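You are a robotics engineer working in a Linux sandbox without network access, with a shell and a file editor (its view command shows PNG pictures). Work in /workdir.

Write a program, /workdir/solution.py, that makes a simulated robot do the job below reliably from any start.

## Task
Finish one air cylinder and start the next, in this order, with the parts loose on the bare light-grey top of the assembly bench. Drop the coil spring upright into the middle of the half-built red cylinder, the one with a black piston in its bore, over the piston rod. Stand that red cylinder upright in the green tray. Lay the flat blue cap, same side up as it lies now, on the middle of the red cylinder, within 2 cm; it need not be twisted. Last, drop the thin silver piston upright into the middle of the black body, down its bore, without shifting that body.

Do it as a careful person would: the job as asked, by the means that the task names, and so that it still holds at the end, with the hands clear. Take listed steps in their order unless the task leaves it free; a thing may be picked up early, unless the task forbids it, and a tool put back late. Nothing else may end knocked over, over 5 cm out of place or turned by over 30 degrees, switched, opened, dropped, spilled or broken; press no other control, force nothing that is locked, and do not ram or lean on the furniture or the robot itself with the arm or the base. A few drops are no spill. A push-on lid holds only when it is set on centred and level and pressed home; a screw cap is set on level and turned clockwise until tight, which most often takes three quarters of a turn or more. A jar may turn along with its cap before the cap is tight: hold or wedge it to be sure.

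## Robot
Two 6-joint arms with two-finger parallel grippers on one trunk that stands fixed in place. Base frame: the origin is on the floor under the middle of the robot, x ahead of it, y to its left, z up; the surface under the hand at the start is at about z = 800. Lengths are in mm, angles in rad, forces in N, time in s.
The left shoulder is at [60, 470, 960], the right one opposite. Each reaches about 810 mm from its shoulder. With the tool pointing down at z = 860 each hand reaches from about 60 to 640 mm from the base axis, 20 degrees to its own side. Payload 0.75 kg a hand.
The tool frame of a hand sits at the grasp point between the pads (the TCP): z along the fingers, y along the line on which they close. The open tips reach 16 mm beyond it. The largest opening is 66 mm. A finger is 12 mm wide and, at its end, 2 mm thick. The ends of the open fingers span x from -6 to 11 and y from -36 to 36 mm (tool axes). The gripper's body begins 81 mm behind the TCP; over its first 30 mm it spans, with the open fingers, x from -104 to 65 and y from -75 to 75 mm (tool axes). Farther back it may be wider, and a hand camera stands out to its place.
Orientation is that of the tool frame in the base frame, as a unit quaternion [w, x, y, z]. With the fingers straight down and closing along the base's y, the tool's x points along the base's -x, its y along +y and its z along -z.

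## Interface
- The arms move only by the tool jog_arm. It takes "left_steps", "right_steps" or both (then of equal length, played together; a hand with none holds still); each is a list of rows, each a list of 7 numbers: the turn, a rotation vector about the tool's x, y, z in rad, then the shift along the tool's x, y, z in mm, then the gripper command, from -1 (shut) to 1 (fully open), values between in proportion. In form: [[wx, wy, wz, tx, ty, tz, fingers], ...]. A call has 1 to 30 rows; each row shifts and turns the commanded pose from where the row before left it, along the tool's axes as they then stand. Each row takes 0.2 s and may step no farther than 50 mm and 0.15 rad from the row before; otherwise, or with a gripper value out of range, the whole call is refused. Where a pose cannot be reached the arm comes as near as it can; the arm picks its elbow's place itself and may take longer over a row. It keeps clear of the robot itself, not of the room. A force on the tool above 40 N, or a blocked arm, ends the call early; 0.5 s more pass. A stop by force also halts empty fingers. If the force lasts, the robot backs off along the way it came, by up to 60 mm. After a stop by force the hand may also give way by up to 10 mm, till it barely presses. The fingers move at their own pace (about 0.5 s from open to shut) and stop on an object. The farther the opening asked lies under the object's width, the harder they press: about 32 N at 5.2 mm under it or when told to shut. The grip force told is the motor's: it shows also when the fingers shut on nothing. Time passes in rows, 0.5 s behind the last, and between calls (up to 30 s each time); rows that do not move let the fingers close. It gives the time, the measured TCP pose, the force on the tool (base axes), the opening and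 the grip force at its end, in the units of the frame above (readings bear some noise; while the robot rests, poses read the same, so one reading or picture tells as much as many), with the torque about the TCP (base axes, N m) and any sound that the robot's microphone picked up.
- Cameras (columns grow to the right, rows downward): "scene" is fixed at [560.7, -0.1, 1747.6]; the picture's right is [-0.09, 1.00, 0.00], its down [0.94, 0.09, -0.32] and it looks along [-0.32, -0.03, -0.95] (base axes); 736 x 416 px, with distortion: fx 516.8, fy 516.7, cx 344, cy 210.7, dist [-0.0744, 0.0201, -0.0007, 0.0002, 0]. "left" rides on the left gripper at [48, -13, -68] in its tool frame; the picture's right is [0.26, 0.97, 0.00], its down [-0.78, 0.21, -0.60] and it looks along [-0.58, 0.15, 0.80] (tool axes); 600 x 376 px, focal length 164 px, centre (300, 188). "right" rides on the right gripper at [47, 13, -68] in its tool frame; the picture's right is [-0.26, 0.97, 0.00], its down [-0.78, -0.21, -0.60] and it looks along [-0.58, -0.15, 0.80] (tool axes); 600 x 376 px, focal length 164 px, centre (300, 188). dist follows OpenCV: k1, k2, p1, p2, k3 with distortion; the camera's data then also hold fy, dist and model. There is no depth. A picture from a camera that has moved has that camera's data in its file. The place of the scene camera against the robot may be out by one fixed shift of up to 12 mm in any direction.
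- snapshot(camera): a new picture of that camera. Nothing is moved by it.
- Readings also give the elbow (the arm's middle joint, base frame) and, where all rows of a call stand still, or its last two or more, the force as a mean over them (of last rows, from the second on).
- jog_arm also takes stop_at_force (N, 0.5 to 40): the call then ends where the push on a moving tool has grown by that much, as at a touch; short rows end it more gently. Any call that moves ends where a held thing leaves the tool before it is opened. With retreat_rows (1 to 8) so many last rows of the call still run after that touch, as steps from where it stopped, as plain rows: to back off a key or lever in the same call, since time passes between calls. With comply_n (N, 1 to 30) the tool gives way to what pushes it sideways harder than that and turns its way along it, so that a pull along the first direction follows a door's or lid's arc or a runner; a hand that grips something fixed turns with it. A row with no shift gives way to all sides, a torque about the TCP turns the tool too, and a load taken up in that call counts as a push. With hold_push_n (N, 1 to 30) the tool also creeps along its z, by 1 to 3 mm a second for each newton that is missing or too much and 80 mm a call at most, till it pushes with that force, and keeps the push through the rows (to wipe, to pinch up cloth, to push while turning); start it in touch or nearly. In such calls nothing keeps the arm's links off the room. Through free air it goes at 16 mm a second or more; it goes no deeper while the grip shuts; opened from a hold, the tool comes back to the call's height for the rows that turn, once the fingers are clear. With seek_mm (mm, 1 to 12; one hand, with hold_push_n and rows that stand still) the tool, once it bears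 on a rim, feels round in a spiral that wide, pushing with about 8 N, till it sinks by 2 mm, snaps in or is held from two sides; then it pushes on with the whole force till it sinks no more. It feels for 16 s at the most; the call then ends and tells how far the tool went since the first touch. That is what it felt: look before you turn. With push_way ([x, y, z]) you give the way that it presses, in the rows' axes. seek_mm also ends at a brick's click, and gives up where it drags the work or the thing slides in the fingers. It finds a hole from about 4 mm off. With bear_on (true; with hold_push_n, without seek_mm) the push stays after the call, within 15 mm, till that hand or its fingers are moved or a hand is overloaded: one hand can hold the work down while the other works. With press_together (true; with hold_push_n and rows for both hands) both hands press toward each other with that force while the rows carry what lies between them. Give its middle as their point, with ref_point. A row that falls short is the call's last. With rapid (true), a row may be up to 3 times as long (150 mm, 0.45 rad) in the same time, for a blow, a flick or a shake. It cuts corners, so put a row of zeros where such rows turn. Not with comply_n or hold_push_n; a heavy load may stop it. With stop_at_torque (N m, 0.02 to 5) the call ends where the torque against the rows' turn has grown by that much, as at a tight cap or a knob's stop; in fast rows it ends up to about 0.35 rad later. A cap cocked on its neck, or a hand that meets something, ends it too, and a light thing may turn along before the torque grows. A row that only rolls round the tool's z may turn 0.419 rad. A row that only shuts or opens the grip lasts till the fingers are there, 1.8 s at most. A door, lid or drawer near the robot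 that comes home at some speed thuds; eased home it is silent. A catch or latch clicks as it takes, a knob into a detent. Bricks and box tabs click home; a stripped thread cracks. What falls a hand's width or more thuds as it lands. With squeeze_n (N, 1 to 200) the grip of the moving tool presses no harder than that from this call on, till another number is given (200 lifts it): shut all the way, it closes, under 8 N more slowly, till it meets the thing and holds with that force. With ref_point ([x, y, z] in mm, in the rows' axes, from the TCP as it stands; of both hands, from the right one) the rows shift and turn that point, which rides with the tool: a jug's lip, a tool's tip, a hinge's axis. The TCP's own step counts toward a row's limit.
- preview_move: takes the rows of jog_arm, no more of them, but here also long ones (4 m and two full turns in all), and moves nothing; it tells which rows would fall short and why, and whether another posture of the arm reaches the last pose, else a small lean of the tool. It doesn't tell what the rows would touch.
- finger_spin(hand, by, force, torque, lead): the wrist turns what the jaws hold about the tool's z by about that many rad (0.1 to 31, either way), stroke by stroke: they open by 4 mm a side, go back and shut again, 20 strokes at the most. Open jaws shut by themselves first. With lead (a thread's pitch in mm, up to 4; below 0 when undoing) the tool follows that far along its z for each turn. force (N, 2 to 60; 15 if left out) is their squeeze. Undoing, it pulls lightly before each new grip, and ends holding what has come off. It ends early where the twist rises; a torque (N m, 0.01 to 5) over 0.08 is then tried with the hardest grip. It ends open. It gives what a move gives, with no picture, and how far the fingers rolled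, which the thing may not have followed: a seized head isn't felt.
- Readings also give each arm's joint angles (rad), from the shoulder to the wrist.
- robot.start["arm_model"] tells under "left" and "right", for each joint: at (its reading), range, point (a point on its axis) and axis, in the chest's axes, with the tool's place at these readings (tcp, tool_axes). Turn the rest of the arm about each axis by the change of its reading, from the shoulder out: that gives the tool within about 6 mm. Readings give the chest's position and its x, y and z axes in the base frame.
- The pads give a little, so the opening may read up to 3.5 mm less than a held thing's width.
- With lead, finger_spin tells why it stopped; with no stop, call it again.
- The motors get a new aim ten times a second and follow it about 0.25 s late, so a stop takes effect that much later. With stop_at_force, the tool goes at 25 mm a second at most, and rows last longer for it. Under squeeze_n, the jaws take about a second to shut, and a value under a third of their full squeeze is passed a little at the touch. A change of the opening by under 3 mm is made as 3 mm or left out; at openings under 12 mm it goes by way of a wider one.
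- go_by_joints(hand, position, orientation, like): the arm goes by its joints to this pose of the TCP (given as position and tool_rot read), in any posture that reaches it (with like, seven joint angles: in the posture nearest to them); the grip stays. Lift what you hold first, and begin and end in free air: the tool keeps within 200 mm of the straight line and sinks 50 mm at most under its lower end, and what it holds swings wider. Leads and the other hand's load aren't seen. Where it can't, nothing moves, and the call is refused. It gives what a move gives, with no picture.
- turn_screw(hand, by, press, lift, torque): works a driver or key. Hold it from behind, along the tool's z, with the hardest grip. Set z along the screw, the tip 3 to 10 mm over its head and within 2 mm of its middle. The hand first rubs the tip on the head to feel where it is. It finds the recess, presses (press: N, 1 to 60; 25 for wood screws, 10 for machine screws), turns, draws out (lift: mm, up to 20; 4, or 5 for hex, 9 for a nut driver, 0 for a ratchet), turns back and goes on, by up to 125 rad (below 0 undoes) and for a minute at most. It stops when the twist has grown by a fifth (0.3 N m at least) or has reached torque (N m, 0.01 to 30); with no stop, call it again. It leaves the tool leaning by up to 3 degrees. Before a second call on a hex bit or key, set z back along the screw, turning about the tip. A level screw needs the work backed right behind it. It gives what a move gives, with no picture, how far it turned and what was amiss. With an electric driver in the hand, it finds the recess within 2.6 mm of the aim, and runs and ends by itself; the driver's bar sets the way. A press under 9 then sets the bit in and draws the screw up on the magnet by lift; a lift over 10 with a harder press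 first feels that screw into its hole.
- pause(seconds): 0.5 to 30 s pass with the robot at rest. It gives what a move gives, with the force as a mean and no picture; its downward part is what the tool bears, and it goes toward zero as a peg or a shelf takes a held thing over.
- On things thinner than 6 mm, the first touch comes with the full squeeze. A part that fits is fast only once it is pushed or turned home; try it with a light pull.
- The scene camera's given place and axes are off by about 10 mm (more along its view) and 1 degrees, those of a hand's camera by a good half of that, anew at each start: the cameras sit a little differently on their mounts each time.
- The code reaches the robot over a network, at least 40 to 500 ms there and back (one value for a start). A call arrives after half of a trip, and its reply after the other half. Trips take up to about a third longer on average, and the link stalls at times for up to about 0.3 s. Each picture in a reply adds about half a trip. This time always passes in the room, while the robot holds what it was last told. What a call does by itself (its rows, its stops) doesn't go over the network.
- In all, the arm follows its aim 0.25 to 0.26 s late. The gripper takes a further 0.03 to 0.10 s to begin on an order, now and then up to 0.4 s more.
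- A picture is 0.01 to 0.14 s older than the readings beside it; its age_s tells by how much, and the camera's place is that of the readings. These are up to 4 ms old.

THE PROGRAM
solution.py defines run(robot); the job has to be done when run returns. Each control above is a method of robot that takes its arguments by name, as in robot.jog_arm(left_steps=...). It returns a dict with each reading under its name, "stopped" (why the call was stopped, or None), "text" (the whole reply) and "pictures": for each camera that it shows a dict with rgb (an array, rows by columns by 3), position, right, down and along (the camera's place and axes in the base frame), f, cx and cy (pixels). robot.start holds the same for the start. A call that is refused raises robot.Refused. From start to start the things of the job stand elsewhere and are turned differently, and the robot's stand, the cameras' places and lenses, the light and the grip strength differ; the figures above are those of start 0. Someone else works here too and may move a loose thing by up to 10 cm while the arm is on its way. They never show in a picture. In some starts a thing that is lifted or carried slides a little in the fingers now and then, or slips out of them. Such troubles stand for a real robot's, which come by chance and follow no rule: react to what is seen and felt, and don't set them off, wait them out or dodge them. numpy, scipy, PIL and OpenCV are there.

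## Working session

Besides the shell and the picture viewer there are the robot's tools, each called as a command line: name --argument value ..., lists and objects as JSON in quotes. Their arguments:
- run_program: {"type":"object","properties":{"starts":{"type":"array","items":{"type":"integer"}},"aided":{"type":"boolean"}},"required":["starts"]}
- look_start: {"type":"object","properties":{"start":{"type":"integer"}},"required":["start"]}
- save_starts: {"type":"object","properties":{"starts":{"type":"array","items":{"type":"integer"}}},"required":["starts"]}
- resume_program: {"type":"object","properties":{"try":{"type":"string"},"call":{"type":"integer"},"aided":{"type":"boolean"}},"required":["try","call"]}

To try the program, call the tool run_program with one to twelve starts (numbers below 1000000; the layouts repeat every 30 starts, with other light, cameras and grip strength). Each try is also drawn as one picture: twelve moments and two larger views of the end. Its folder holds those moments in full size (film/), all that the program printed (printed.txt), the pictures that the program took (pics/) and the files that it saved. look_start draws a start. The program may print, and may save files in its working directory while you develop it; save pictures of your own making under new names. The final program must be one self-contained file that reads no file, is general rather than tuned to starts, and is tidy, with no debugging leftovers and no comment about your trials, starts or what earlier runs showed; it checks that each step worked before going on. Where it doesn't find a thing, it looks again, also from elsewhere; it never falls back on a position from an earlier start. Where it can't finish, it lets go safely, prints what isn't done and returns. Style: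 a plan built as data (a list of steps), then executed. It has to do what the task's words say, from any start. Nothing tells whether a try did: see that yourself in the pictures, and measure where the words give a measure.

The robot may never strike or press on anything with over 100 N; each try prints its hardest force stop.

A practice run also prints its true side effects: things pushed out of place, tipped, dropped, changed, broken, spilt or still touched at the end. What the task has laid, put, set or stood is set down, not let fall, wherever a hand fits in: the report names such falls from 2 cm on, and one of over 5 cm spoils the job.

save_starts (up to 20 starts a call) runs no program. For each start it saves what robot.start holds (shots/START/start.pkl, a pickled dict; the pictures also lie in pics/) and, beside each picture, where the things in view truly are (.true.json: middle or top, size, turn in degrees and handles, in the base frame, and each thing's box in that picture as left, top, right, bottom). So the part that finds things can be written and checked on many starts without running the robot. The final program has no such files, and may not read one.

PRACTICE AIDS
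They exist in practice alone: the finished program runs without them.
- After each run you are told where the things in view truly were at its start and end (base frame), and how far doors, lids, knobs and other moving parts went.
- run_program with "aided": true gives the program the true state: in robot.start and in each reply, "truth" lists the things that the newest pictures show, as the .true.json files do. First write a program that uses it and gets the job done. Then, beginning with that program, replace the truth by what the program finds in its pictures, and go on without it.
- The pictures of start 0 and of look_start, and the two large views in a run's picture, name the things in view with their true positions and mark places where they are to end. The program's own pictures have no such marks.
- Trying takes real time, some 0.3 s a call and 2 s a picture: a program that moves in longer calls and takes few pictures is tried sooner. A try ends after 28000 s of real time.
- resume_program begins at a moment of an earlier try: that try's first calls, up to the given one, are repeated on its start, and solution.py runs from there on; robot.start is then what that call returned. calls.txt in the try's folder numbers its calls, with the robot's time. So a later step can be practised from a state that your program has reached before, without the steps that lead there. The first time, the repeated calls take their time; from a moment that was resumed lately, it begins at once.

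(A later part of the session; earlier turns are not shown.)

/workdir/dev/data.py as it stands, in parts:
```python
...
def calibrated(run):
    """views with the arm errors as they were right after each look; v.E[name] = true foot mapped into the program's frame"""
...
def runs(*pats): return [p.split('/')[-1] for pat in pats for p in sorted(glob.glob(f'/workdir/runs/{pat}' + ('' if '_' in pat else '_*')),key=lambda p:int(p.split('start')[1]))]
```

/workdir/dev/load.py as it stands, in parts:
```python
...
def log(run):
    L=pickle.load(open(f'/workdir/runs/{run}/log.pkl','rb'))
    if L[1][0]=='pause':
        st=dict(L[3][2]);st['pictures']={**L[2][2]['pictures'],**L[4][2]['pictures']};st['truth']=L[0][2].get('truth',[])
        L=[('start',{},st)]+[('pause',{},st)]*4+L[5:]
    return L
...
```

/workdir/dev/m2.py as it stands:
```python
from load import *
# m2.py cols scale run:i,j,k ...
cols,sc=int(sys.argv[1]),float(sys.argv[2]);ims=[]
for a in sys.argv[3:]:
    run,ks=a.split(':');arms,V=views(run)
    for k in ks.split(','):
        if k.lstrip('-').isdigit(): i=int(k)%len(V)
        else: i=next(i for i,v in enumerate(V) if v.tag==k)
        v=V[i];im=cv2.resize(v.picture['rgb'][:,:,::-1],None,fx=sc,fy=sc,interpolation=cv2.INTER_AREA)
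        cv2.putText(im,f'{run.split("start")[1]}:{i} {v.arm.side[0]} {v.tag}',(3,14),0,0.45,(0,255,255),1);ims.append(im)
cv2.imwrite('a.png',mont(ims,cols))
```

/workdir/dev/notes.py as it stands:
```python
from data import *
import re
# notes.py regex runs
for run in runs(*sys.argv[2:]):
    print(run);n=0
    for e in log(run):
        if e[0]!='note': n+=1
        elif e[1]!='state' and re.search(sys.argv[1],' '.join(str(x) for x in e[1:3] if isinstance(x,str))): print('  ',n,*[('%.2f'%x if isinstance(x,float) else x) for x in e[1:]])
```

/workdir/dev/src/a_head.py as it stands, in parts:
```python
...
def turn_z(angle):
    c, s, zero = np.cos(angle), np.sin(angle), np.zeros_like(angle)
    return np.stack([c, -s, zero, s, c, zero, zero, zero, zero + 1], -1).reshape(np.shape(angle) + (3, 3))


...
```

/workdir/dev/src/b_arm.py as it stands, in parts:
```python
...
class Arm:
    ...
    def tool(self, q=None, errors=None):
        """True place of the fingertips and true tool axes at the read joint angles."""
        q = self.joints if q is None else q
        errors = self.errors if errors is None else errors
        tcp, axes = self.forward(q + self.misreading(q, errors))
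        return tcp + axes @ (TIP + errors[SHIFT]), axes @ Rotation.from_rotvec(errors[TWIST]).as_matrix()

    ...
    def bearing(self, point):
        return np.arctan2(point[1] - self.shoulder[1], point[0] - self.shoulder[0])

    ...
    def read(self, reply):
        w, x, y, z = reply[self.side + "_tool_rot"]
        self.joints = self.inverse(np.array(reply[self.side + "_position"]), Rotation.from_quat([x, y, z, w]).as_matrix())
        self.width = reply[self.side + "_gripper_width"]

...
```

run_program --starts '[61,66,70,71,72,73,74,75,80,81,83,88]' --aided true

```text
start 61: the program ran to its end; ended at 355 s after 280 calls; force stops 0; side effects: none; picture: runs/020_start61/film.png
truly, at the start (base frame, mm): coil spring middle [587.0, 287.0, 807.0], turned -75.0 degrees; half-built cylinder middle [475.0, 188.0, 812.0], turned -90.0 degrees; finished tray top [437.0, 22.0, 803.0], turned -3.0 degrees; dispensed cylinder cap middle [290.0, 146.0, 804.0], turned 42.0 degrees; thin piston middle [344.0, 320.0, 810.0], turned 112.0 degrees; narrow-bore cylinder body middle [428.0, 393.0, 811.0], turned 157.0 degrees; finished tray middle [437.0, 22.0, 807.0], turned -3.0 degrees; wide piston middle [475.0, 188.0, 813.0], turned -105.0 degrees; left plug front thumb screw middle [684.0, 367.0, 860.0], turned to 0.0 degrees (shut 0.0, open 270.0); wide-bore cylinder body middle [697.0, 565.0, 981.0], turned -78.0 degrees; left signal plug middle [707.0, 367.0, 851.0], turned -90.0 degrees; left plug rear thumb screw middle [730.0, 367.0, 860.0], turned to 0.0 degrees (shut 0.0, open 270.0); left signal cable middle [740.0, 401.0, 858.0]; workpiece pallet middle [755.0, 598.0, 954.0], turned -90.0 degrees; right signal plug middle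 [707.0, 12.0, 851.0], turned -90.0 degrees
truly, at the end (base frame, mm): half-built cylinder middle [434.0, 23.0, 816.0], turned -106.0 degrees; finished tray top [437.0, 22.0, 803.0], turned -3.0 degrees; dispensed cylinder cap middle [434.0, 23.0, 830.0], turned 46.0 degrees; thin piston middle [428.0, 393.0, 813.0], turned 127.0 degrees; narrow-bore cylinder body middle [428.0, 393.0, 811.0], turned 157.0 degrees
truly, parts that move: left plug front thumb screw turns from 0 (shut) to 270 (open) degrees: 0 at the start, 0 to 0 on the way, 0 at the end; left plug rear thumb screw turns from 0 (shut) to 270 (open) degrees: 0 at the start, 0 to 0 on the way, 0 at the end; gauge lever turns from 0 (shut) to 55 (open) degrees: -0 at the start, -0 to -0 on the way, -0 at the end; right plug front thumb screw turns from 0 (shut) to 270 (open) degrees: 0 at the start, 0 to 0 on the way, 0 at the end; gauge foot slides from 0 (shut) to 58 (open) mm: -0 at the start, -0 to -0 on the way, -0 at the end; leak tester guard turns from 0 (shut) to 100 (open) degrees: 0 at the start, 0 to 0 on the way, 0 at the end; right plug rear thumb screw turns from 0 (shut) to 270 (open) degrees: 0 at the start, 0 to 0 on the way, 0 at the end
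While trying to drop the thin piston into the black body: the piston part was not at its place.
calls 281 pics 44 cpu 21

start 66: the program ran to its end; ended at 301 s after 282 calls; force stops 0; side effects: none; picture: runs/020_start66/film.png
truly, at the start (base frame, mm): coil spring middle [410.0, -176.0, 807.0], turned 137.0 degrees; half-built cylinder middle [475.0, -163.0, 812.0], turned -90.0 degrees; finished tray top [464.0, -314.0, 803.0], turned -119.0 degrees; dispensed cylinder cap middle [290.0, -299.0, 804.0], turned 165.0 degrees; thin piston middle [523.0, -30.0, 810.0], turned 98.0 degrees; narrow-bore cylinder body middle [561.0, 90.0, 811.0], turned -108.0 degrees; finished tray middle [464.0, -314.0, 807.0], turned -119.0 degrees; wide piston middle [475.0, -163.0, 813.0], turned -105.0 degrees; gauge lever middle [657.0, -372.0, 940.0], turned to -0.0 degrees (shut 0.0, open 55.0); gauge zero key middle [710.0, -417.0, 961.0], slid to -0.0 (shut 0.0, open 3.0); right signal plug middle [707.0, -88.0, 851.0], turned -90.0 degrees; gauge foot middle [708.0, -407.0, 848.0], slid to -0.0 (shut 0.0, open 58.0); right signal cable middle [741.0, -61.0, 862.0]; left signal plug middle [707.0, 267.0, 851.0], turned -90.0 degrees
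truly, at the end (base frame, mm): half-built cylinder middle [468.0, -315.0, 816.0], turned -91.0 degrees; finished tray top [464.0, -314.0, 803.0], turned -119.0 degrees; dispensed cylinder cap middle [468.0, -315.0, 830.0], turned 154.0 degrees; thin piston middle [561.0, 90.0, 813.0], turned 124.0 degrees; narrow-bore cylinder body middle [561.0, 90.0, 811.0], turned -108.0 degrees; finished tray middle [464.0, -314.0, 807.0], turned -119.0 degrees; gauge lever middle [657.0, -372.0, 940.0], turned to -0.0 degrees (shut 0.0, open 55.0)
truly, parts that move: gauge lever turns from 0 (shut) to 55 (open) degrees: -0 at the start, -0 to -0 on the way, -0 at the end; gauge zero key slides from 0 (shut) to 3 (open) mm: -0 at the start, -0 to -0 on the way, -0 at the end; gauge foot slides from 0 (shut) to 58 (open) mm: -0 at the start, -0 to -0 on the way, -0 at the end; right plug front thumb screw turns from 0 (shut) to 270 (open) degrees: 0 at the start, 0 to 0 on the way, 0 at the end; right plug rear thumb screw turns from 0 (shut) to 270 (open) degrees: 0 at the start, 0 to 0 on the way, 0 at the end; leak tester guard turns from 0 (shut) to 100 (open) degrees: 0 at the start, 0 to 0 on the way, 0 at the end; test key slides from 0 (shut) to 3 (open) mm: -0 at the start, -0 to -0 on the way, -0 at the end; spring shuttle slides from 0 (shut) to 76 (open) mm: 0 at the start, 0 to 0 on the way, 0 at the end
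While trying to drop the coil spring into the red cylinder: the spring part was not at its place.
calls 283 pics 44 cpu 21

start 70: the program ran to its end; ended at 345 s after 309 calls; force stops 0; side effects: none; picture: runs/020_start70/film.png
truly, at the start (base frame, mm): coil spring middle [399.0, 26.0, 807.0], turned -42.0 degrees; half-built cylinder middle [475.0, -53.0, 812.0], turned -90.0 degrees; finished tray top [548.0, -263.0, 803.0], turned -88.0 degrees; dispensed cylinder cap middle [412.0, -176.0, 804.0], turned 46.0 degrees; thin piston middle [383.0, 191.0, 810.0], turned -165.0 degrees; narrow-bore cylinder body middle [421.0, 100.0, 811.0], turned 11.0 degrees; wide piston middle [475.0, -53.0, 813.0], turned -105.0 degrees; finished tray middle [548.0, -263.0, 807.0], turned -88.0 degrees; gauge lever middle [657.0, -323.0, 940.0], turned to -0.0 degrees (shut 0.0, open 55.0); right signal plug middle [707.0, -38.0, 851.0], turned -90.0 degrees; right signal cable middle [741.0, -11.0, 862.0]; left signal plug middle [707.0, 317.0, 851.0], turned -90.0 degrees
truly, at the end (base frame, mm): half-built cylinder middle [550.0, -261.0, 816.0], turned -112.0 degrees; finished tray top [548.0, -263.0, 803.0], turned -88.0 degrees; dispensed cylinder cap middle [550.0, -261.0, 830.0], turned 29.0 degrees; thin piston middle [421.0, 100.0, 813.0], turned -170.0 degrees; narrow-bore cylinder body middle [421.0, 99.0, 811.0], turned 11.0 degrees; finished tray middle [548.0, -263.0, 807.0], turned -88.0 degrees; gauge lever middle [657.0, -323.0, 940.0], turned to -0.0 degrees (shut 0.0, open 55.0)
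truly, parts that move: gauge lever turns from 0 (shut) to 55 (open) degrees: -0 at the start, -0 to -0 on the way, -0 at the end; gauge zero key slides from 0 (shut) to 3 (open) mm: -0 at the start, -0 to -0 on the way, -0 at the end; gauge foot slides from 0 (shut) to 58 (open) mm: -0 at the start, -0 to -0 on the way, -0 at the end; leak tester guard turns from 0 (shut) to 100 (open) degrees: 0 at the start, 0 to 0 on the way, 0 at the end; test key slides from 0 (shut) to 3 (open) mm: -0 at the start, -0 to -0 on the way, -0 at the end; right plug front thumb screw turns from 0 (shut) to 270 (open) degrees: 0 at the start, 0 to 0 on the way, 0 at the end; right plug rear thumb screw turns from 0 (shut) to 270 (open) degrees: 0 at the start, 0 to 0 on the way, 0 at the end; cap feed key slides from 0 (shut) to 3 (open) mm: -0 at the start, -0 to -0 on the way, -0 at the end
While trying to drop the coil spring into the red cylinder: the fingers did not get down round the spring part.
While trying to drop the thin piston into the black body: the piston part was not at its place.
calls 310 pics 47 cpu 24

start 71: the program ran to its end; ended at 624 s after 516 calls; force stops 0; side effects: done tray was pushed out of place; picture: runs/020_start71/film.png
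truly, at the start (base frame, mm): coil spring middle [546.0, 204.0, 807.0], turned -25.0 degrees; half-built cylinder middle [475.0, 83.0, 812.0], turned -90.0 degrees; finished tray top [496.0, -171.0, 803.0], turned -61.0 degrees; dispensed cylinder cap middle [353.0, 118.0, 804.0], turned 14.0 degrees; thin piston middle [331.0, 221.0, 810.0], turned -129.0 degrees; narrow-bore cylinder body middle [459.0, 165.0, 811.0], turned -117.0 degrees; left plug front thumb screw middle [684.0, 317.0, 860.0], turned to 0.0 degrees (shut 0.0, open 270.0); wide-bore cylinder body middle [697.0, 515.0, 981.0], turned -78.0 degrees; left signal plug middle [707.0, 317.0, 851.0], turned -90.0 degrees; left plug rear thumb screw middle [730.0, 317.0, 860.0], turned to 0.0 degrees (shut 0.0, open 270.0); left signal cable middle [740.0, 351.0, 858.0]; wide piston middle [475.0, 83.0, 813.0], turned -105.0 degrees; workpiece pallet middle [755.0, 548.0, 954.0], turned -90.0 degrees; finished tray middle [496.0, -171.0, 807.0], turned -61.0 degrees
truly, at the end (base frame, mm): half-built cylinder middle [372.0, -7.0, 812.0], turned -132.0 degrees; finished tray top [443.0, -184.0, 803.0], turned -74.0 degrees; dispensed cylinder cap middle [372.0, -7.0, 826.0], turned 39.0 degrees; thin piston middle [459.0, 164.0, 813.0], turned -125.0 degrees; narrow-bore cylinder body middle [459.0, 164.0, 811.0], turned -117.0 degrees; finished tray middle [443.0, -184.0, 807.0], turned -74.0 degrees; gauge lever middle [657.0, -322.0, 940.0], turned to -0.0 degrees (shut 0.0, open 55.0)
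truly, parts that move: left plug front thumb screw turns from 0 (shut) to 270 (open) degrees: 0 at the start, 0 to 0 on the way, 0 at the end; left plug rear thumb screw turns from 0 (shut) to 270 (open) degrees: 0 at the start, 0 to 0 on the way, 0 at the end; gauge lever turns from 0 (shut) to 55 (open) degrees: -0 at the start, -0 to -0 on the way, -0 at the end; right plug front thumb screw turns from 0 (shut) to 270 (open) degrees: 0 at the start, 0 to 0 on the way, 0 at the end; right plug rear thumb screw turns from 0 (shut) to 270 (open) degrees: 0 at the start, 0 to 0 on the way, 0 at the end; gauge foot slides from 0 (shut) to 58 (open) mm: -0 at the start, -0 to -0 on the way, -0 at the end
While trying to lay the blue cap on the red cylinder: the red part is nowhere to be seen.
While trying to lay the blue cap on the red cylinder: the red part is nowhere to be seen.
While trying to lay the blue cap on the red cylinder: the red part is nowhere to be seen.
While trying to lay the blue cap on the red cylinder: the red part is nowhere to be seen.
While trying to lay the blue cap on the red cylinder: the red part is nowhere to be seen.
While trying to lay the blue cap on the red cylinder: the red part is nowhere to be seen.
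While trying to lay the blue cap on the red cylinder: the red part was not at its place.
calls 517 pics 130 cpu 29

start 72: the program ran to its end; ended at 380 s after 309 calls; force stops 0; side effects: none; picture: runs/020_start72/film.png
truly, at the start (base frame, mm): coil spring middle [444.0, -32.0, 807.0], turned -50.0 degrees; half-built cylinder middle [337.0, -23.0, 812.0], turned -90.0 degrees; finished tray top [470.0, -304.0, 803.0], turned 106.0 degrees; dispensed cylinder cap middle [336.0, -209.0, 804.0], turned 139.0 degrees; thin piston middle [354.0, 154.0, 810.0], turned -41.0 degrees; narrow-bore cylinder body middle [310.0, 84.0, 811.0], turned -131.0 degrees; wide piston middle [337.0, -23.0, 813.0], turned -105.0 degrees; finished tray middle [470.0, -304.0, 807.0], turned 106.0 degrees; gauge lever middle [657.0, -323.0, 940.0], turned to -0.0 degrees (shut 0.0, open 55.0); gauge zero key middle [710.0, -367.0, 961.0], slid to -0.0 (shut 0.0, open 3.0); right plug front thumb screw middle [684.0, -38.0, 860.0], turned to 0.0 degrees (shut 0.0, open 270.0); right signal plug middle [707.0, -38.0, 851.0], turned -90.0 degrees; gauge foot middle [708.0, -357.0, 848.0], slid to -0.0 (shut 0.0, open 58.0); right signal cable middle [741.0, -11.0, 862.0]
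truly, at the end (base frame, mm): half-built cylinder middle [471.0, -308.0, 816.0], turned -127.0 degrees; finished tray top [470.0, -304.0, 803.0], turned 106.0 degrees; dispensed cylinder cap middle [471.0, -308.0, 830.0], turned 117.0 degrees; thin piston middle [311.0, 83.0, 813.0], turned -63.0 degrees; narrow-bore cylinder body middle [310.0, 84.0, 811.0], turned -130.0 degrees; finished tray middle [470.0, -304.0, 807.0], turned 106.0 degrees; gauge lever middle [657.0, -323.0, 940.0], turned to -0.0 degrees (shut 0.0, open 55.0)
truly, parts that move: gauge lever turns from 0 (shut) to 55 (open) degrees: -0 at the start, -0 to -0 on the way, -0 at the end; gauge zero key slides from 0 (shut) to 3 (open) mm: -0 at the start, -0 to -0 on the way, -0 at the end; right plug front thumb screw turns from 0 (shut) to 270 (open) degrees: 0 at the start, 0 to 0 on the way, 0 at the end; gauge foot slides from 0 (shut) to 58 (open) mm: -0 at the start, -0 to -0 on the way, -0 at the end; leak tester guard turns from 0 (shut) to 100 (open) degrees: 0 at the start, 0 to 0 on the way, 0 at the end; test key slides from 0 (shut) to 3 (open) mm: -0 at the start, -0 to -0 on the way, -0 at the end
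calls 310 pics 44 cpu 23

start 73: the program ran to its end; ended at 765 s after 591 calls; force stops 0; side effects: none; picture: runs/020_start73/film.png
truly, at the start (base frame, mm): coil spring middle [599.0, 35.0, 807.0], turned -101.0 degrees; half-built cylinder middle [525.0, 24.0, 812.0], turned -90.0 degrees; finished tray top [590.0, -155.0, 803.0], turned -90.0 degrees; dispensed cylinder cap middle [484.0, -150.0, 804.0], turned -100.0 degrees; thin piston middle [342.0, 136.0, 810.0], turned 156.0 degrees; narrow-bore cylinder body middle [442.0, 216.0, 811.0], turned -40.0 degrees; wide piston middle [525.0, 24.0, 813.0], turned -105.0 degrees; finished tray middle [590.0, -155.0, 807.0], turned -90.0 degrees; left signal plug middle [757.0, 317.0, 851.0], turned -90.0 degrees
truly, at the end (base frame, mm): coil spring middle [334.0, 0.0, 815.0], turned -160.0 degrees; half-built cylinder middle [335.0, -2.0, 812.0], turned -157.0 degrees; finished tray top [590.0, -155.0, 803.0], turned -90.0 degrees; dispensed cylinder cap middle [335.0, -2.0, 826.0], turned -173.0 degrees; thin piston middle [342.0, 136.0, 810.0], turned 156.0 degrees; narrow-bore cylinder body middle [442.0, 216.0, 811.0], turned -40.0 degrees
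truly, parts that move: right plug front thumb screw turns from 0 (shut) to 270 (open) degrees: 0 at the start, 0 to 0 on the way, 0 at the end; right plug rear thumb screw turns from 0 (shut) to 270 (open) degrees: 0 at the start, 0 to 0 on the way, 0 at the end; gauge lever turns from 0 (shut) to 55 (open) degrees: -0 at the start, -0 to -0 on the way, -0 at the end; gauge zero key slides from 0 (shut) to 3 (open) mm: -0 at the start, -0 to -0 on the way, -0 at the end; gauge foot slides from 0 (shut) to 58 (open) mm: -0 at the start, -0 to -0 on the way, -0 at the end; leak tester guard turns from 0 (shut) to 100 (open) degrees: 0 at the start, 0 to 0 on the way, 0 at the end; parts scale tare button slides from 0 (shut) to 2 (open) mm: -0 at the start, -0 to -0 on the way, -0 at the end
While trying to lay the blue cap on the red cylinder: the cap part was not at its place.
While trying to lay the blue cap on the red cylinder: the red part is nowhere to be seen.
While trying to lay the blue cap on the red cylinder: the red part is nowhere to be seen.
While trying to lay the blue cap on the red cylinder: the red part is nowhere to be seen.
While trying to lay the blue cap on the red cylinder: the red part is nowhere to be seen.
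While trying to lay the blue cap on the red cylinder: the red part is nowhere to be seen.
While trying to lay the blue cap on the red cylinder: the red part is nowhere to be seen.
While trying to lay the blue cap on the red cylinder: the red part is nowhere to be seen.
While trying to lay the blue cap on the red cylinder: the red part is nowhere to be seen.
While trying to lay the blue cap on the red cylinder: the red part is nowhere to be seen.
While trying to lay the blue cap on the red cylinder: the red part is nowhere to be seen.
While trying to lay the blue cap on the red cylinder: the red part is nowhere to be seen.
While trying to lay the blue cap on the red cylinder: the red part is nowhere to be seen.
Not done: lay the blue cap on the red cylinder.
Not done: drop the thin piston into the black body.
calls 592 pics 195 cpu 29

start 74: the program ran to its end; ended at 338 s after 299 calls; force stops 0; side effects: none; picture: runs/020_start74/film.png
truly, at the start (base frame, mm): coil spring middle [442.0, 207.0, 807.0], turned -70.0 degrees; half-built cylinder middle [475.0, 81.0, 812.0], turned -90.0 degrees; finished tray top [435.0, -102.0, 803.0], turned -97.0 degrees; dispensed cylinder cap middle [301.0, -92.0, 804.0], turned 39.0 degrees; thin piston middle [348.0, 148.0, 810.0], turned -58.0 degrees; narrow-bore cylinder body middle [425.0, 152.0, 811.0], turned -54.0 degrees; finished tray middle [435.0, -102.0, 807.0], turned -97.0 degrees; wide piston middle [475.0, 81.0, 813.0], turned -105.0 degrees; right plug front thumb screw middle [684.0, -88.0, 860.0], turned to 0.0 degrees (shut 0.0, open 270.0); left plug front thumb screw middle [684.0, 267.0, 860.0], turned to 0.0 degrees (shut 0.0, open 270.0); right signal plug middle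 [707.0, -88.0, 851.0], turned -90.0 degrees; gauge lever middle [657.0, -373.0, 940.0], turned to -0.0 degrees (shut 0.0, open 55.0); left signal plug middle [707.0, 267.0, 851.0], turned -90.0 degrees; wide-bore cylinder body middle [698.0, 465.0, 981.0], turned -78.0 degrees; right signal cable middle [741.0, -61.0, 862.0]
truly, at the end (base frame, mm): half-built cylinder middle [441.0, -53.0, 816.0], turned -107.0 degrees; finished tray top [435.0, -102.0, 803.0], turned -97.0 degrees; dispensed cylinder cap middle [441.0, -53.0, 830.0], turned 30.0 degrees; thin piston middle [353.0, 217.0, 813.0], turned -58.0 degrees; narrow-bore cylinder body middle [353.0, 217.0, 811.0], turned -54.0 degrees; gauge lever middle [657.0, -373.0, 940.0], turned to -0.0 degrees (shut 0.0, open 55.0)
truly, parts that move: right plug front thumb screw turns from 0 (shut) to 270 (open) degrees: 0 at the start, 0 to 0 on the way, 0 at the end; left plug front thumb screw turns from 0 (shut) to 270 (open) degrees: 0 at the start, 0 to 0 on the way, 0 at the end; gauge lever turns from 0 (shut) to 55 (open) degrees: -0 at the start, -0 to -0 on the way, -0 at the end; gauge zero key slides from 0 (shut) to 3 (open) mm: -0 at the start, -0 to -0 on the way, -0 at the end; gauge foot slides from 0 (shut) to 58 (open) mm: -0 at the start, -0 to -0 on the way, -0 at the end; leak tester guard turns from 0 (shut) to 100 (open) degrees: 0 at the start, 0 to 0 on the way, 0 at the end; right plug rear thumb screw turns from 0 (shut) to 270 (open) degrees: 0 at the start, 0 to 0 on the way, 0 at the end
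While trying to drop the thin piston into the black body: the black part was not at its place.
calls 300 pics 45 cpu 20

start 75: the program ran to its end; ended at 465 s after 304 calls; force stops 0; side effects: none; picture: runs/020_start75/film.png
truly, at the start (base frame, mm): coil spring middle [530.0, -303.0, 807.0], turned -127.0 degrees; half-built cylinder middle [475.0, -262.0, 812.0], turned -90.0 degrees; finished tray top [578.0, -483.0, 803.0], turned 68.0 degrees; dispensed cylinder cap middle [305.0, -319.0, 804.0], turned -2.0 degrees; thin piston middle [463.0, -171.0, 810.0], turned -52.0 degrees; narrow-bore cylinder body middle [548.0, 27.0, 811.0], turned 157.0 degrees; wide piston middle [475.0, -262.0, 813.0], turned -105.0 degrees; gauge lever middle [657.0, -373.0, 940.0], turned to -0.0 degrees (shut 0.0, open 55.0); finished tray middle [578.0, -483.0, 807.0], turned 68.0 degrees; gauge zero key middle [710.0, -417.0, 961.0], slid to -0.0 (shut 0.0, open 3.0); right plug front thumb screw middle [684.0, -88.0, 860.0], turned to 0.0 degrees (shut 0.0, open 270.0); gauge foot middle [708.0, -407.0, 848.0], slid to -0.0 (shut 0.0, open 58.0); leak tester guard middle [716.0, -530.0, 867.0], turned to 0.0 degrees (shut 0.0, open 100.0); right signal plug middle [707.0, -88.0, 851.0], turned -90.0 degrees
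truly, at the end (base frame, mm): coil spring middle [574.0, -505.0, 819.0], turned -151.0 degrees; half-built cylinder middle [575.0, -505.0, 816.0], turned -121.0 degrees; finished tray top [579.0, -483.0, 803.0], turned 68.0 degrees; dispensed cylinder cap middle [575.0, -505.0, 830.0], turned -32.0 degrees; thin piston middle [548.0, 27.0, 813.0], turned -11.0 degrees; narrow-bore cylinder body middle [548.0, 27.0, 811.0], turned 157.0 degrees; wide piston middle [575.0, -505.0, 817.0], turned -135.0 degrees; gauge lever middle [657.0, -373.0, 940.0], turned to -0.0 degrees (shut 0.0, open 55.0); finished tray middle [579.0, -483.0, 807.0], turned 68.0 degrees
truly, parts that move: gauge lever turns from 0 (shut) to 55 (open) degrees: -0 at the start, -0 to -0 on the way, -0 at the end; gauge zero key slides from 0 (shut) to 3 (open) mm: -0 at the start, -0 to -0 on the way, -0 at the end; right plug front thumb screw turns from 0 (shut) to 270 (open) degrees: 0 at the start, 0 to 0 on the way, 0 at the end; gauge foot slides from 0 (shut) to 58 (open) mm: -0 at the start, -0 to -0 on the way, -0 at the end; leak tester guard turns from 0 (shut) to 100 (open) degrees: 0 at the start, 0 to 0 on the way, 0 at the end; test key slides from 0 (shut) to 3 (open) mm: -0 at the start, -0 to -0 on the way, -0 at the end; right plug rear thumb screw turns from 0 (shut) to 270 (open) degrees: 0 at the start, 0 to 0 on the way, 0 at the end; parts scale tare button slides from 0 (shut) to 2 (open) mm: -0 at the start, -0 to -0 on the way, -0 at the end
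While trying to drop the coil spring into the red cylinder: the spring part was not at its place.
calls 305 pics 51 cpu 27

start 80: the program ran to its end; ended at 326 s after 277 calls; force stops 0; side effects: none; picture: runs/020_start80/film.png
truly, at the start (base frame, mm): coil spring middle [434.0, 91.0, 807.0], turned -20.0 degrees; half-built cylinder middle [475.0, 8.0, 812.0], turned -90.0 degrees; finished tray top [471.0, -240.0, 803.0], turned 87.0 degrees; dispensed cylinder cap middle [457.0, -56.0, 804.0], turned -155.0 degrees; thin piston middle [424.0, 147.0, 810.0], turned 159.0 degrees; narrow-bore cylinder body middle [563.0, 157.0, 811.0], turned 90.0 degrees; wide piston middle [475.0, 8.0, 813.0], turned -105.0 degrees; finished tray middle [471.0, -240.0, 807.0], turned 87.0 degrees; gauge lever middle [657.0, -223.0, 940.0], turned to -0.0 degrees (shut 0.0, open 55.0)
truly, at the end (base frame, mm): half-built cylinder middle [471.0, -236.0, 816.0], turned -107.0 degrees; finished tray top [471.0, -240.0, 803.0], turned 87.0 degrees; dispensed cylinder cap middle [471.0, -236.0, 830.0], turned 166.0 degrees; thin piston middle [562.0, 158.0, 813.0], turned 177.0 degrees; narrow-bore cylinder body middle [562.0, 157.0, 811.0], turned 89.0 degrees; finished tray middle [471.0, -240.0, 807.0], turned 87.0 degrees
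truly, parts that move: gauge lever turns from 0 (shut) to 55 (open) degrees: -0 at the start, -0 to -0 on the way, -0 at the end; left plug front thumb screw turns from 0 (shut) to 270 (open) degrees: 0 at the start, 0 to 0 on the way, 0 at the end; left plug rear thumb screw turns from 0 (shut) to 270 (open) degrees: 0 at the start, 0 to 0 on the way, 0 at the end; right plug front thumb screw turns from 0 (shut) to 270 (open) degrees: 0 at the start, 0 to 0 on the way, 0 at the end; right plug rear thumb screw turns from 0 (shut) to 270 (open) degrees: 0 at the start, 0 to 0 on the way, 0 at the end; gauge zero key slides from 0 (shut) to 3 (open) mm: -0 at the start, -0 to -0 on the way, -0 at the end; leak tester guard turns from 0 (shut) to 100 (open) degrees: 0 at the start, 0 to 0 on the way, 0 at the end; gauge foot slides from 0 (shut) to 58 (open) mm: -0 at the start, -0 to -0 on the way, -0 at the end
While trying to drop the thin piston into the black body: the piston part was not at its place.
calls 278 pics 44 cpu 23

start 81: the program ran to its end; ended at 337 s after 286 calls; force stops 0; side effects: none; picture: runs/020_start81/film.png
truly, at the start (base frame, mm): half-built cylinder middle [525.0, -87.0, 812.0], turned -90.0 degrees; finished tray top [526.0, -356.0, 803.0], turned -158.0 degrees; dispensed cylinder cap middle [462.0, -194.0, 804.0], turned -67.0 degrees; thin piston middle [440.0, -17.0, 810.0], turned 139.0 degrees; narrow-bore cylinder body middle [576.0, 22.0, 811.0], turned -163.0 degrees; wide piston middle [525.0, -87.0, 813.0], turned -105.0 degrees; wide-bore cylinder body middle [748.0, 565.0, 981.0], turned -78.0 degrees; finished tray middle [526.0, -356.0, 807.0], turned -158.0 degrees; gauge lever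 middle [707.0, -273.0, 940.0], turned to -0.0 degrees (shut 0.0, open 55.0); workpiece pallet middle [805.0, 598.0, 954.0], turned -90.0 degrees
truly, at the end (base frame, mm): half-built cylinder middle [528.0, -355.0, 816.0], turned -115.0 degrees; finished tray top [526.0, -356.0, 803.0], turned -158.0 degrees; dispensed cylinder cap middle [528.0, -355.0, 830.0], turned -80.0 degrees; thin piston middle [576.0, 22.0, 813.0], turned 148.0 degrees; narrow-bore cylinder body middle [576.0, 22.0, 811.0], turned -163.0 degrees; finished tray middle [526.0, -356.0, 807.0], turned -158.0 degrees
truly, parts that move: gauge lever turns from 0 (shut) to 55 (open) degrees: -0 at the start, -0 to -0 on the way, -0 at the end; right plug front thumb screw turns from 0 (shut) to 270 (open) degrees: 0 at the start, 0 to 0 on the way, 0 at the end; gauge foot slides from 0 (shut) to 58 (open) mm: -0 at the start, -0 to -0 on the way, -0 at the end; leak tester guard turns from 0 (shut) to 100 (open) degrees: 0 at the start, 0 to 0 on the way, 0 at the end; test key slides from 0 (shut) to 3 (open) mm: -0 at the start, -0 to -0 on the way, -0 at the end; parts scale tare button slides from 0 (shut) to 2 (open) mm: -0 at the start, -0 to -0 on the way, -0 at the end; cap feed key slides from 0 (shut) to 3 (open) mm: -0 at the start, -0 to -0 on the way, -0 at the end; spring shuttle slides from 0 (shut) to 76 (open) mm: 0 at the start, 0 to 0 on the way, 0 at the end
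calls 287 pics 42 cpu 20

start 83: the program ran to its end; ended at 409 s after 292 calls; force stops 0; side effects: none; picture: runs/020_start83/film.png
truly, at the start (base frame, mm): coil spring middle [475.0, -51.0, 807.0], turned 84.0 degrees; half-built cylinder middle [475.0, -98.0, 812.0], turned -90.0 degrees; finished tray top [511.0, -378.0, 803.0], turned 176.0 degrees; dispensed cylinder cap middle [315.0, -193.0, 804.0], turned 44.0 degrees; thin piston middle [248.0, 12.0, 810.0], turned -39.0 degrees; narrow-bore cylinder body middle [501.0, 126.0, 811.0], turned 72.0 degrees; gauge lever middle [657.0, -322.0, 940.0], turned to -0.0 degrees (shut 0.0, open 55.0); finished tray middle [511.0, -378.0, 807.0], turned 176.0 degrees; wide piston middle [475.0, -98.0, 813.0], turned -105.0 degrees; gauge zero key middle [710.0, -367.0, 961.0], slid to -0.0 (shut 0.0, open 3.0); gauge foot middle [708.0, -357.0, 848.0], slid to -0.0 (shut 0.0, open 58.0); leak tester guard middle [716.0, -480.0, 867.0], turned to 0.0 degrees (shut 0.0, open 100.0); right plug front thumb screw middle [684.0, -38.0, 860.0], turned to 0.0 degrees (shut 0.0, open 270.0); right signal plug middle [707.0, -38.0, 851.0], turned -90.0 degrees; test key middle [706.0, -540.0, 845.0], slid to -0.0 (shut 0.0, open 3.0); right signal cable middle [741.0, -11.0, 862.0]
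truly, at the end (base frame, mm): half-built cylinder middle [507.0, -374.0, 816.0], turned -120.0 degrees; finished tray top [511.0, -378.0, 803.0], turned 176.0 degrees; dispensed cylinder cap middle [507.0, -374.0, 830.0], turned 7.0 degrees; thin piston middle [502.0, 126.0, 813.0], turned -141.0 degrees; narrow-bore cylinder body middle [501.0, 126.0, 811.0], turned 72.0 degrees; finished tray middle [511.0, -378.0, 807.0], turned 176.0 degrees; gauge lever middle [657.0, -322.0, 940.0], turned to -0.0 degrees (shut 0.0, open 55.0)
truly, parts that move: gauge lever turns from 0 (shut) to 55 (open) degrees: -0 at the start, -0 to -0 on the way, -0 at the end; gauge zero key slides from 0 (shut) to 3 (open) mm: -0 at the start, -0 to -0 on the way, -0 at the end; gauge foot slides from 0 (shut) to 58 (open) mm: -0 at the start, -0 to -0 on the way, -0 at the end; leak tester guard turns from 0 (shut) to 100 (open) degrees: 0 at the start, 0 to 0 on the way, 0 at the end; right plug front thumb screw turns from 0 (shut) to 270 (open) degrees: 0 at the start, 0 to 0 on the way, 0 at the end; test key slides from 0 (shut) to 3 (open) mm: -0 at the start, -0 to -0 on the way, -0 at the end; right plug rear thumb screw turns from 0 (shut) to 270 (open) degrees: 0 at the start, 0 to 0 on the way, 0 at the end; spring shuttle slides from 0 (shut) to 76 (open) mm: 0 at the start, 0 to 0 on the way, 0 at the end
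While trying to drop the coil spring into the red cylinder: the spring part was not at its place.
calls 293 pics 46 cpu 24

start 88: the program ran to its end; ended at 403 s after 313 calls; force stops 0; side effects: none; picture: runs/020_start88/film.png
truly, at the start (base frame, mm): coil spring middle [455.0, 182.0, 807.0], turned -180.0 degrees; half-built cylinder middle [525.0, 151.0, 812.0], turned -90.0 degrees; finished tray top [584.0, -71.0, 803.0], turned -94.0 degrees; dispensed cylinder cap middle [354.0, 115.0, 804.0], turned -13.0 degrees; thin piston middle [449.0, 327.0, 810.0], turned -101.0 degrees; narrow-bore cylinder body middle [614.0, 277.0, 811.0], turned -97.0 degrees; finished tray middle [584.0, -71.0, 807.0], turned -94.0 degrees; wide piston middle [525.0, 151.0, 813.0], turned -105.0 degrees; right signal plug middle [757.0, -38.0, 851.0], turned -90.0 degrees
truly, at the end (base frame, mm): half-built cylinder middle [591.0, -25.0, 816.0], turned -105.0 degrees; finished tray top [584.0, -71.0, 803.0], turned -94.0 degrees; dispensed cylinder cap middle [591.0, -25.0, 830.0], turned -30.0 degrees; thin piston middle [615.0, 278.0, 813.0], turned -115.0 degrees; narrow-bore cylinder body middle [615.0, 277.0, 811.0], turned -97.0 degrees
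truly, parts that move: right plug front thumb screw turns from 0 (shut) to 270 (open) degrees: 0 at the start, 0 to 0 on the way, 0 at the end; right plug rear thumb screw turns from 0 (shut) to 270 (open) degrees: 0 at the start, 0 to 0 on the way, 0 at the end; gauge lever turns from 0 (shut) to 55 (open) degrees: -0 at the start, -0 to -0 on the way, -0 at the end; gauge foot slides from 0 (shut) to 58 (open) mm: -0 at the start, -0 to -0 on the way, -0 at the end; leak tester guard turns from 0 (shut) to 100 (open) degrees: 0 at the start, 0 to 0 on the way, 0 at the end; spring shuttle slides from 0 (shut) to 76 (open) mm: 0 at the start, 0 to 0 on the way, 0 at the end
calls 314 pics 42 cpu 17
```

```bash
cd /workdir/dev; cat > tr.py <<'E'
from data import *
# tr.py run from to names : true places at each picture, with notes
run,a,b=sys.argv[1],sys.argv[2],int(sys.argv[3]);V=calibrated(run);k=-1
a=int(a) if a.isdigit() else next(i for i,v in enumerate(V) if v.tag==a)
for e in log(run):
    if e[0]=='snapshot':
        k+=1;v=V[k]
        if a<=k<a+b: print(k,v.tag,v.arm.side[0],'w%.1f'%v.width,'tip',v.arm.tool(v.joints)[0].round().astype(int),*[f"{n}{v.E[n].round().astype(int)}t{v.full[n].get('tilt',0):.0f}" for n in sys.argv[4].split(',') if n in v.E],'sees',*v.tops)
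    elif e[0]=='note' and a<=k<a+b and e[1] in('pick','end','slide','bore'): print('     ',*[np.round(x,2) if not isinstance(x,str) else x for x in e[1:]])
E
python tr.py 020_start71 cap0 14 cap,red,tray; python tr.py 020_start73 cap0 16 cap,red
```

```text
26 cap0 r w54.0 tip [326  86 849] cap[357 124 800]t0 red[ 508 -161  804]t0 tray[ 503 -163  800]t0 sees cap
27 cap2 r w54.0 tip [356 122 823] cap[357 124 800]t0 red[ 508 -161  804]t0 tray[ 503 -163  800]t0 sees cap
28 cap3 r w54.0 tip [354 122 812] cap[357 124 800]t0 red[ 508 -161  804]t0 tray[ 503 -163  800]t0 sees cap
29 cap4 r w38.5 tip [355 122 804] cap[357 124 800]t0 red[ 508 -161  804]t0 tray[ 503 -163  800]t0 sees
30 cap6 r w38.5 tip [ 464 -175  842] cap[ 467 -173  838]t0 red[ 508 -161  804]t0 tray[ 503 -163  800]t0 sees red
      slide cap [0.25 0.01 0.03] 0.75
26 cap0 r w53.8 tip [ 438 -170  847] cap[ 480 -155  800]t0 red[ 590 -160  804]t0 sees cap
27 cap2 r w53.8 tip [ 482 -152  824] cap[ 480 -155  800]t0 red[ 590 -160  804]t0 sees cap
28 cap3 r w53.8 tip [ 481 -155  813] cap[ 480 -155  800]t0 red[ 590 -160  804]t0 sees cap
29 cap4 r w38.2 tip [ 480 -155  802] cap[ 480 -155  800]t0 red[ 590 -160  804]t0 sees
30 cap6 r w38.2 tip [ 546 -172  847] cap[ 546 -172  844]t1 red[ 590 -160  804]t0 sees red
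      slide cap [0.42 0.17 0.18] 0.72Traceback (most recent call last):
  File "/workdir/dev/tr.py", line 9, in <module>
    elif e[0]=='note' and a<=k<a+b and e[1] in('pick','end','slide','bore'): print('     ',*[np.round(x,2) if not isinstance(x,str) else x for x in e[1:]])
                                                                                             ~~~~~~~~^^^^^
    return _wrapfunc(a, 'round', decimals=decimals, out=out)
    return _wrapit(obj, method, *args, **kwds)
    result = getattr(arr, method)(*args, **kwds)
numpy._core._exceptions._UFuncOutputCastingError: Cannot cast ufunc 'multiply' output from dtype('float64') to dtype('bool') with casting rule 'same_kind'
Traceback (most recent call last):
  File "/workdir/dev/tr.py", line 9, in <module>
    elif e[0]=='note' and a<=k<a+b and e[1] in('pick','end','slide','bore'): print('     ',*[np.round(x,2) if not isinstance(x,str) else x for x in e[1:]])
                                                                                             ~~~~~~~~^^^^^
numpy._core._exceptions._UFuncOutputCastingError: Cannot cast ufunc 'multiply' output from dtype('float64') to dtype('bool') with casting rule 'same_kind'
```

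```bash
cd /workdir/dev; sed -i 's/isinstance(x,str)/isinstance(x,(str,bool))/' tr.py; python tr.py 020_start71 30 9 cap,red,tray; python tr.py 020_start73 30 11 cap,red; python notes.py 'seen cap' 020_start71 020_start73 | tail -8;  python m2.py 3 1 020_start71:31,32 020_start73:32
```

```text
30 cap6 r w38.5 tip [ 464 -175  842] cap[ 467 -173  838]t0 red[ 508 -161  804]t0 tray[ 503 -163  800]t0 sees red
      slide cap [0.25 0.01 0.03] 0.75
      end [-0.94 -0.96 -0.06] True
31 cap9 r w38.5 tip [ 508 -162  832] cap[ 509 -159  826]t4 red[ 509 -160  804]t1 tray[ 503 -163  800]t0 sees
32 capA r w66.1 tip [ 507 -164  860] cap[ 498 -162  825]t0 red[ 498 -162  804]t0 tray[ 503 -163  800]t0 sees black cap
      pick cap right 0.3 0.35
33 cap0 r w54.0 tip [ 456 -177  869] cap[ 498 -162  825]t0 red[ 498 -162  804]t0 tray[ 503 -163  800]t0 sees cap
34 cap2 r w54.0 tip [ 497 -165  851] cap[ 498 -162  825]t0 red[ 498 -162  804]t0 tray[ 503 -163  800]t0 sees cap
35 cap3 r w54.0 tip [ 496 -165  838] cap[ 498 -162  825]t0 red[ 498 -162  804]t0 tray[ 503 -163  800]t0 sees cap
36 cap4 r w38.7 tip [ 496 -165  829] cap[ 499 -162  825]t0 red[ 499 -162  804]t0 tray[ 503 -163  800]t0 sees
37 cap6 r w38.7 tip [ 464 -177  845] cap[ 467 -175  841]t1 red[ 467 -175  819]t1 tray[ 503 -163  800]t0 sees
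38 search r w38.7 tip [ 445 -181  847] cap[ 448 -178  843]t1 red[ 448 -178  821]t1 tray[ 503 -163  800]t0 sees black
30 cap6 r w38.2 tip [ 546 -172  847] cap[ 546 -172  844]t1 red[ 590 -160  804]t0 sees red
      slide cap [0.42 0.17 0.18] 0.72
      end [-0.95 -1.11 -0.79] True
31 cap9 r w38.2 tip [ 591 -159  831] cap[ 591 -159  828]t1 red[ 591 -159  804]t2 sees
32 capA r w65.9 tip [ 592 -160  859] cap[ 573 -165  825]t0 red[ 573 -165  804]t0 sees
33 capA r w65.9 tip [ 592 -160  859] cap[ 573 -165  825]t0 red[ 573 -165  804]t0 sees cap
      pick cap right 0.3 0.35
34 cap0 r w53.8 tip [ 531 -174  867] cap[ 573 -165  825]t0 red[ 573 -165  804]t0 sees cap
35 cap2 r w53.8 tip [ 574 -164  849] cap[ 573 -165  825]t0 red[ 573 -165  804]t0 sees cap
36 cap3 r w53.8 tip [ 574 -164  837] cap[ 573 -165  825]t0 red[ 573 -165  804]t0 sees cap
37 cap4 r w39.0 tip [ 575 -164  828] cap[ 573 -164  825]t0 red[ 573 -164  804]t0 sees
38 cap6 r w39.0 tip [ 549 -171  843] cap[ 548 -171  840]t0 red[ 548 -171  819]t0 sees
39 search r w39.0 tip [ 550 -181  844] cap[ 548 -182  841]t1 red[ 548 -182  820]t0 sees
40 search r w39.0 tip [ 489 -120  843] cap[ 488 -120  841]t1 red[ 488 -120  819]t1 sees
   161 seen cap [-0.1   0.01  0.24] 1.00
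   163 seen cap [0.18 0.18 0.01] 1.00
   167 seen cap [ 0.04 -0.02  0.03] 1.00
   175 seen cap [-0.08  0.09  0.13] 1.00
   221 seen cap [ 0.22 -0.01  1.04] 1.00
   223 seen cap [ 0.1  -0.25  0.42] 1.00
   227 seen cap [ 0.25 -0.11  0.96] 1.00
   240 seen cap [ 0.49 -0.07  0.18] 1.00
```

View /workdir/dev/a.png

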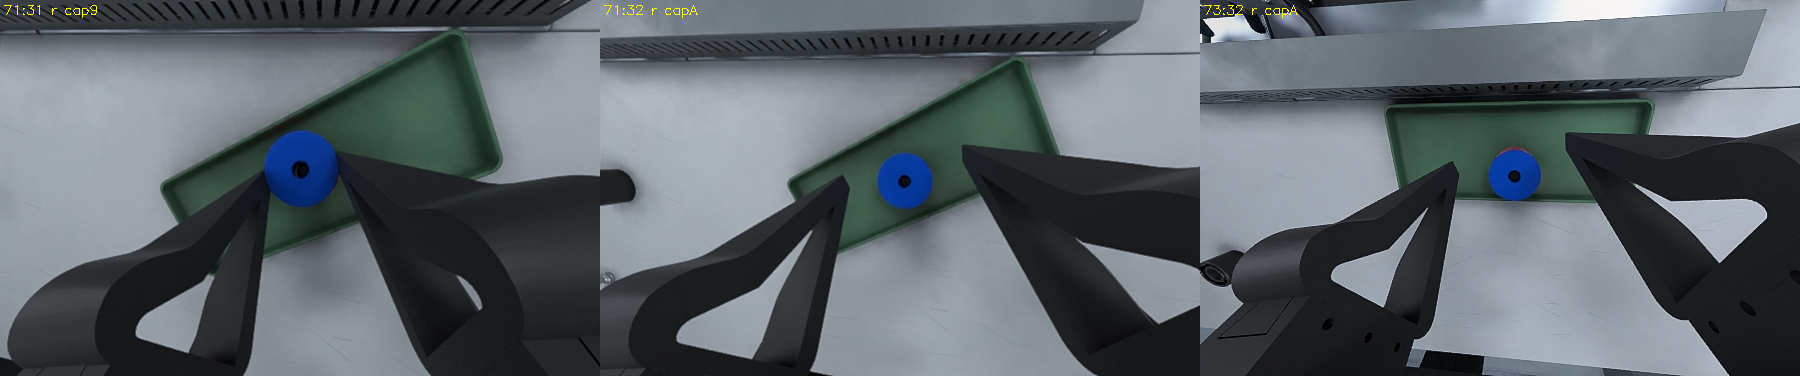

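```bash
cd /workdir/dev; cat > rel.py <<'E'
from data import *
# rel.py part runs : readings round the release
n=sys.argv[1];t=dict(spring='red',red='red',cap='red',piston='black')[n];verbose=len(runs(*sys.argv[2:]))<4
for run in runs(*sys.argv[2:]):
    V=calibrated(run);L=log(run)
    if not any(v.tag==n+'A' for v in V): continue
    v9=next(v for v in V if v.tag==n+'9');vA=next(v for v in V if v.tag==n+'A');a=v9.arm;i=next(i for i,e in enumerate(L) if e==('note',n+'9') ) if 0 else next(i for i,e in enumerate(L) if e[0]=='note' and e[1]==n+'9')
    tip0=a.tool(v9.joints)[0];R=turn_z(a.bearing(tip0));rows=[]
    for j in range(i-16,i+5):
        e=L[j]
        if e[0]=='jog_arm': a.read(e[2]);rows.append((j-i,(a.tool()[0]-tip0)@R,a.width,np.array(e[2][a.side+'_force'])@R))
    if verbose:
        for r in rows: print(*r)
    op=next(r for r in rows if r[0]>0);pre=[r for r in rows if r[0]<0]
    print(run[4:],'end',next(e for e in L[i::-1] if e[:2]==('note','end'))[2]@R,'open',op[1].round(1),'dF',(pre[-1][3]-op[3]).round(),'moved',((vA.T[t]-v9.T[t])@R).round(),'tilt',v9.full[n]['tilt'],v9.full[t]['tilt'])
E
python rel.py cap 020_start71 020_start73; python rel.py cap 019 020
```

```text
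-16 [-1.31  0.42  0.73] 38.5 [-3.61 -0.31  5.  ]
-14 [-0.75  0.16  0.63] 38.5 [-3.97 -0.3   6.7 ]
-12 [-0.37  0.17  0.26] 38.5 [-6.99 -0.29  7.  ]
-10 [-0.15  0.14  0.16] 38.5 [-9.67 -1.    5.6 ]
-8 [-0.2   0.06  0.16] 38.5 [-5.92  0.92  7.3 ]
-6 [-0.03 -0.04  0.18] 38.5 [3.61 0.31 8.2 ]
-4 [0.14 0.02 0.22] 38.5 [2.81 0.38 8.7 ]
-2 [0. 0. 0.] 38.5 [4.8  2.04 5.5 ]
3 [ 0.21 -0.41  0.4 ] 47.5 [ 0.89 -0.12  2.2 ]
4 [-2.75 -0.65 27.66] 47.5 [-3.35 -1.7  -4.1 ]
start71 end [-1.32 -0.25 -0.06] open [ 0.2 -0.4  0.4] dF [4. 2. 3.] moved [-10.   5.  -1.] tilt 4 1
-16 [-1.45 -0.73  0.31] 38.2 [-15.23  -1.28   6.5 ]
-14 [-1.14 -0.39  0.01] 38.2 [-14.48  -1.38   7.1 ]
-12 [-0.92 -0.28  0.01] 38.2 [-14.17  -1.44   6.5 ]
-10 [-0.16 -0.14  0.22] 38.2 [-5.69 -0.03  7.3 ]
-8 [-0.21 -0.13  0.01] 38.2 [-20.38  -1.17   5.7 ]
-6 [-0.09 -0.02 -0.1 ] 38.2 [-19.46  -0.78   7.4 ]
-4 [-0.14 -0.12 -0.2 ] 38.2 [-23.01  -2.3    7.4 ]
-2 [0. 0. 0.] 38.2 [5.23 1.22 6.8 ]
3 [-0.05  0.03  0.5 ] 47.2 [-1.99  0.36 -0.4 ]
4 [-0.27 -1.22 27.91] 47.2 [17.77  1.07  0.4 ]
start73 end [-1.38 -0.48 -0.79] open [-0.1  0.   0.5] dF [7. 1. 7.] moved [-19.   4.  -1.] tilt 1 2
start58 end [-0.89 -0.01 -0.54] open [-1.   0.1 -0.8] dF [-1. -0.  0.] moved [ 0.  0. -1.] tilt 1 1
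start60 end [-1.27  0.55 -0.02] open [0.3 0.4 0.2] dF [-5. -1.  3.] moved [ 4. -1.  0.] tilt 3 0
start62 end [-1.84 -0.23  1.14] open [-1.5 -0.2 -1.1] dF [-7. -2. -2.] moved [2. 3. 0.] tilt 0 0
start63 end [-0.89 -0.09  1.98] open [-0.  -0.  -0.1] dF [-9. -0. -2.] moved [-0.  3. -1.] tilt 1 1
start64 end [-1.07 -1.04  0.12] open [ 0.  -0.1 -0.4] dF [-2. -0. -0.] moved [-1. -0.  0.] tilt 3 0
start65 end [-1.35  0.16  1.79] open [ 0.   0.2 -0. ] dF [-0. -0.  3.] moved [-1. -3.  0.] tilt 0 0
start66 end [-1.56  0.32 -1.15] open [-0.3  0.9 -0.3] dF [-1.  0.  3.] moved [-0. -1.  0.] tilt 1 0
start67 end [-0.68 -0.12  0.83] open [ 0.3 -0.2  0.1] dF [-2.  0.  5.] moved [0. 0. 0.] tilt 0 0
start68 end [-0.71  0.35 -0.07] open [-0.8 -0.4 -0.6] dF [-2. -1. -3.] moved [0. 0. 0.] tilt 2 0
start69 end [-1.56  0.77 -0.83] open [-0.6  0.2 -0.3] dF [-5.  2.  0.] moved [-3.  0.  0.] tilt 1 0
start61 end [-1.49 -0.05 -0.12] open [-1.8 -0.3 -1.6] dF [3. 0. 1.] moved [ 0.  0. -1.] tilt 1 1
start66 end [-1.58 -0.01 -0.63] open [-0.4  0.4 -0.4] dF [-2.  0. -0.] moved [-1. -4.  0.] tilt 1 0
start70 end [-1.4   0.08  1.13] open [-1.8 -0.2 -1.9] dF [7. 1. 3.] moved [0. 0. 0.] tilt 0 0
start71 end [-1.32 -0.25 -0.06] open [ 0.2 -0.4  0.4] dF [4. 2. 3.] moved [-10.   5.  -1.] tilt 4 1
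start72 end [-1.45  0.33  4.69] open [-0.7  0.6 -0.3] dF [-7. -2. -2.] moved [-1. -3.  0.] tilt 0 0
start73 end [-1.38 -0.48 -0.79] open [-0.1  0.   0.5] dF [7. 1. 7.] moved [-19.   4.  -1.] tilt 1 2
start74 end [-0.82  0.27  2.42] open [ 0.1 -0.1  0.1] dF [-7.  1.  4.] moved [0. 0. 0.] tilt 0 0
start75 end [-1.25 -0.08  0.49] open [-0.3 -0.  -0.3] dF [-13.  -2.  -2.] moved [0. 0. 0.] tilt 1 0
start80 end [-1.05 -0.18 -0.81] open [-1.3  0.1 -0.8] dF [15.  1.  6.] moved [-1.  2.  0.] tilt 2 0
start81 end [-1.36  0.07 -2.05] open [-0.3  0.9 -0.3] dF [-7. -2.  1.] moved [ 0.  1. -1.] tilt 0 1
start83 end [-0.72  0.38  0.51] open [-0.1  0.2 -0.1] dF [ 3. -0.  2.] moved [ 0.  2. -1.] tilt 0 1
start88 end [-1.48 -0.62 -0.31] open [-1.5 -0.4 -1.7] dF [8. 1. 3.] moved [ 0. -1. -1.] tilt 0 3
```

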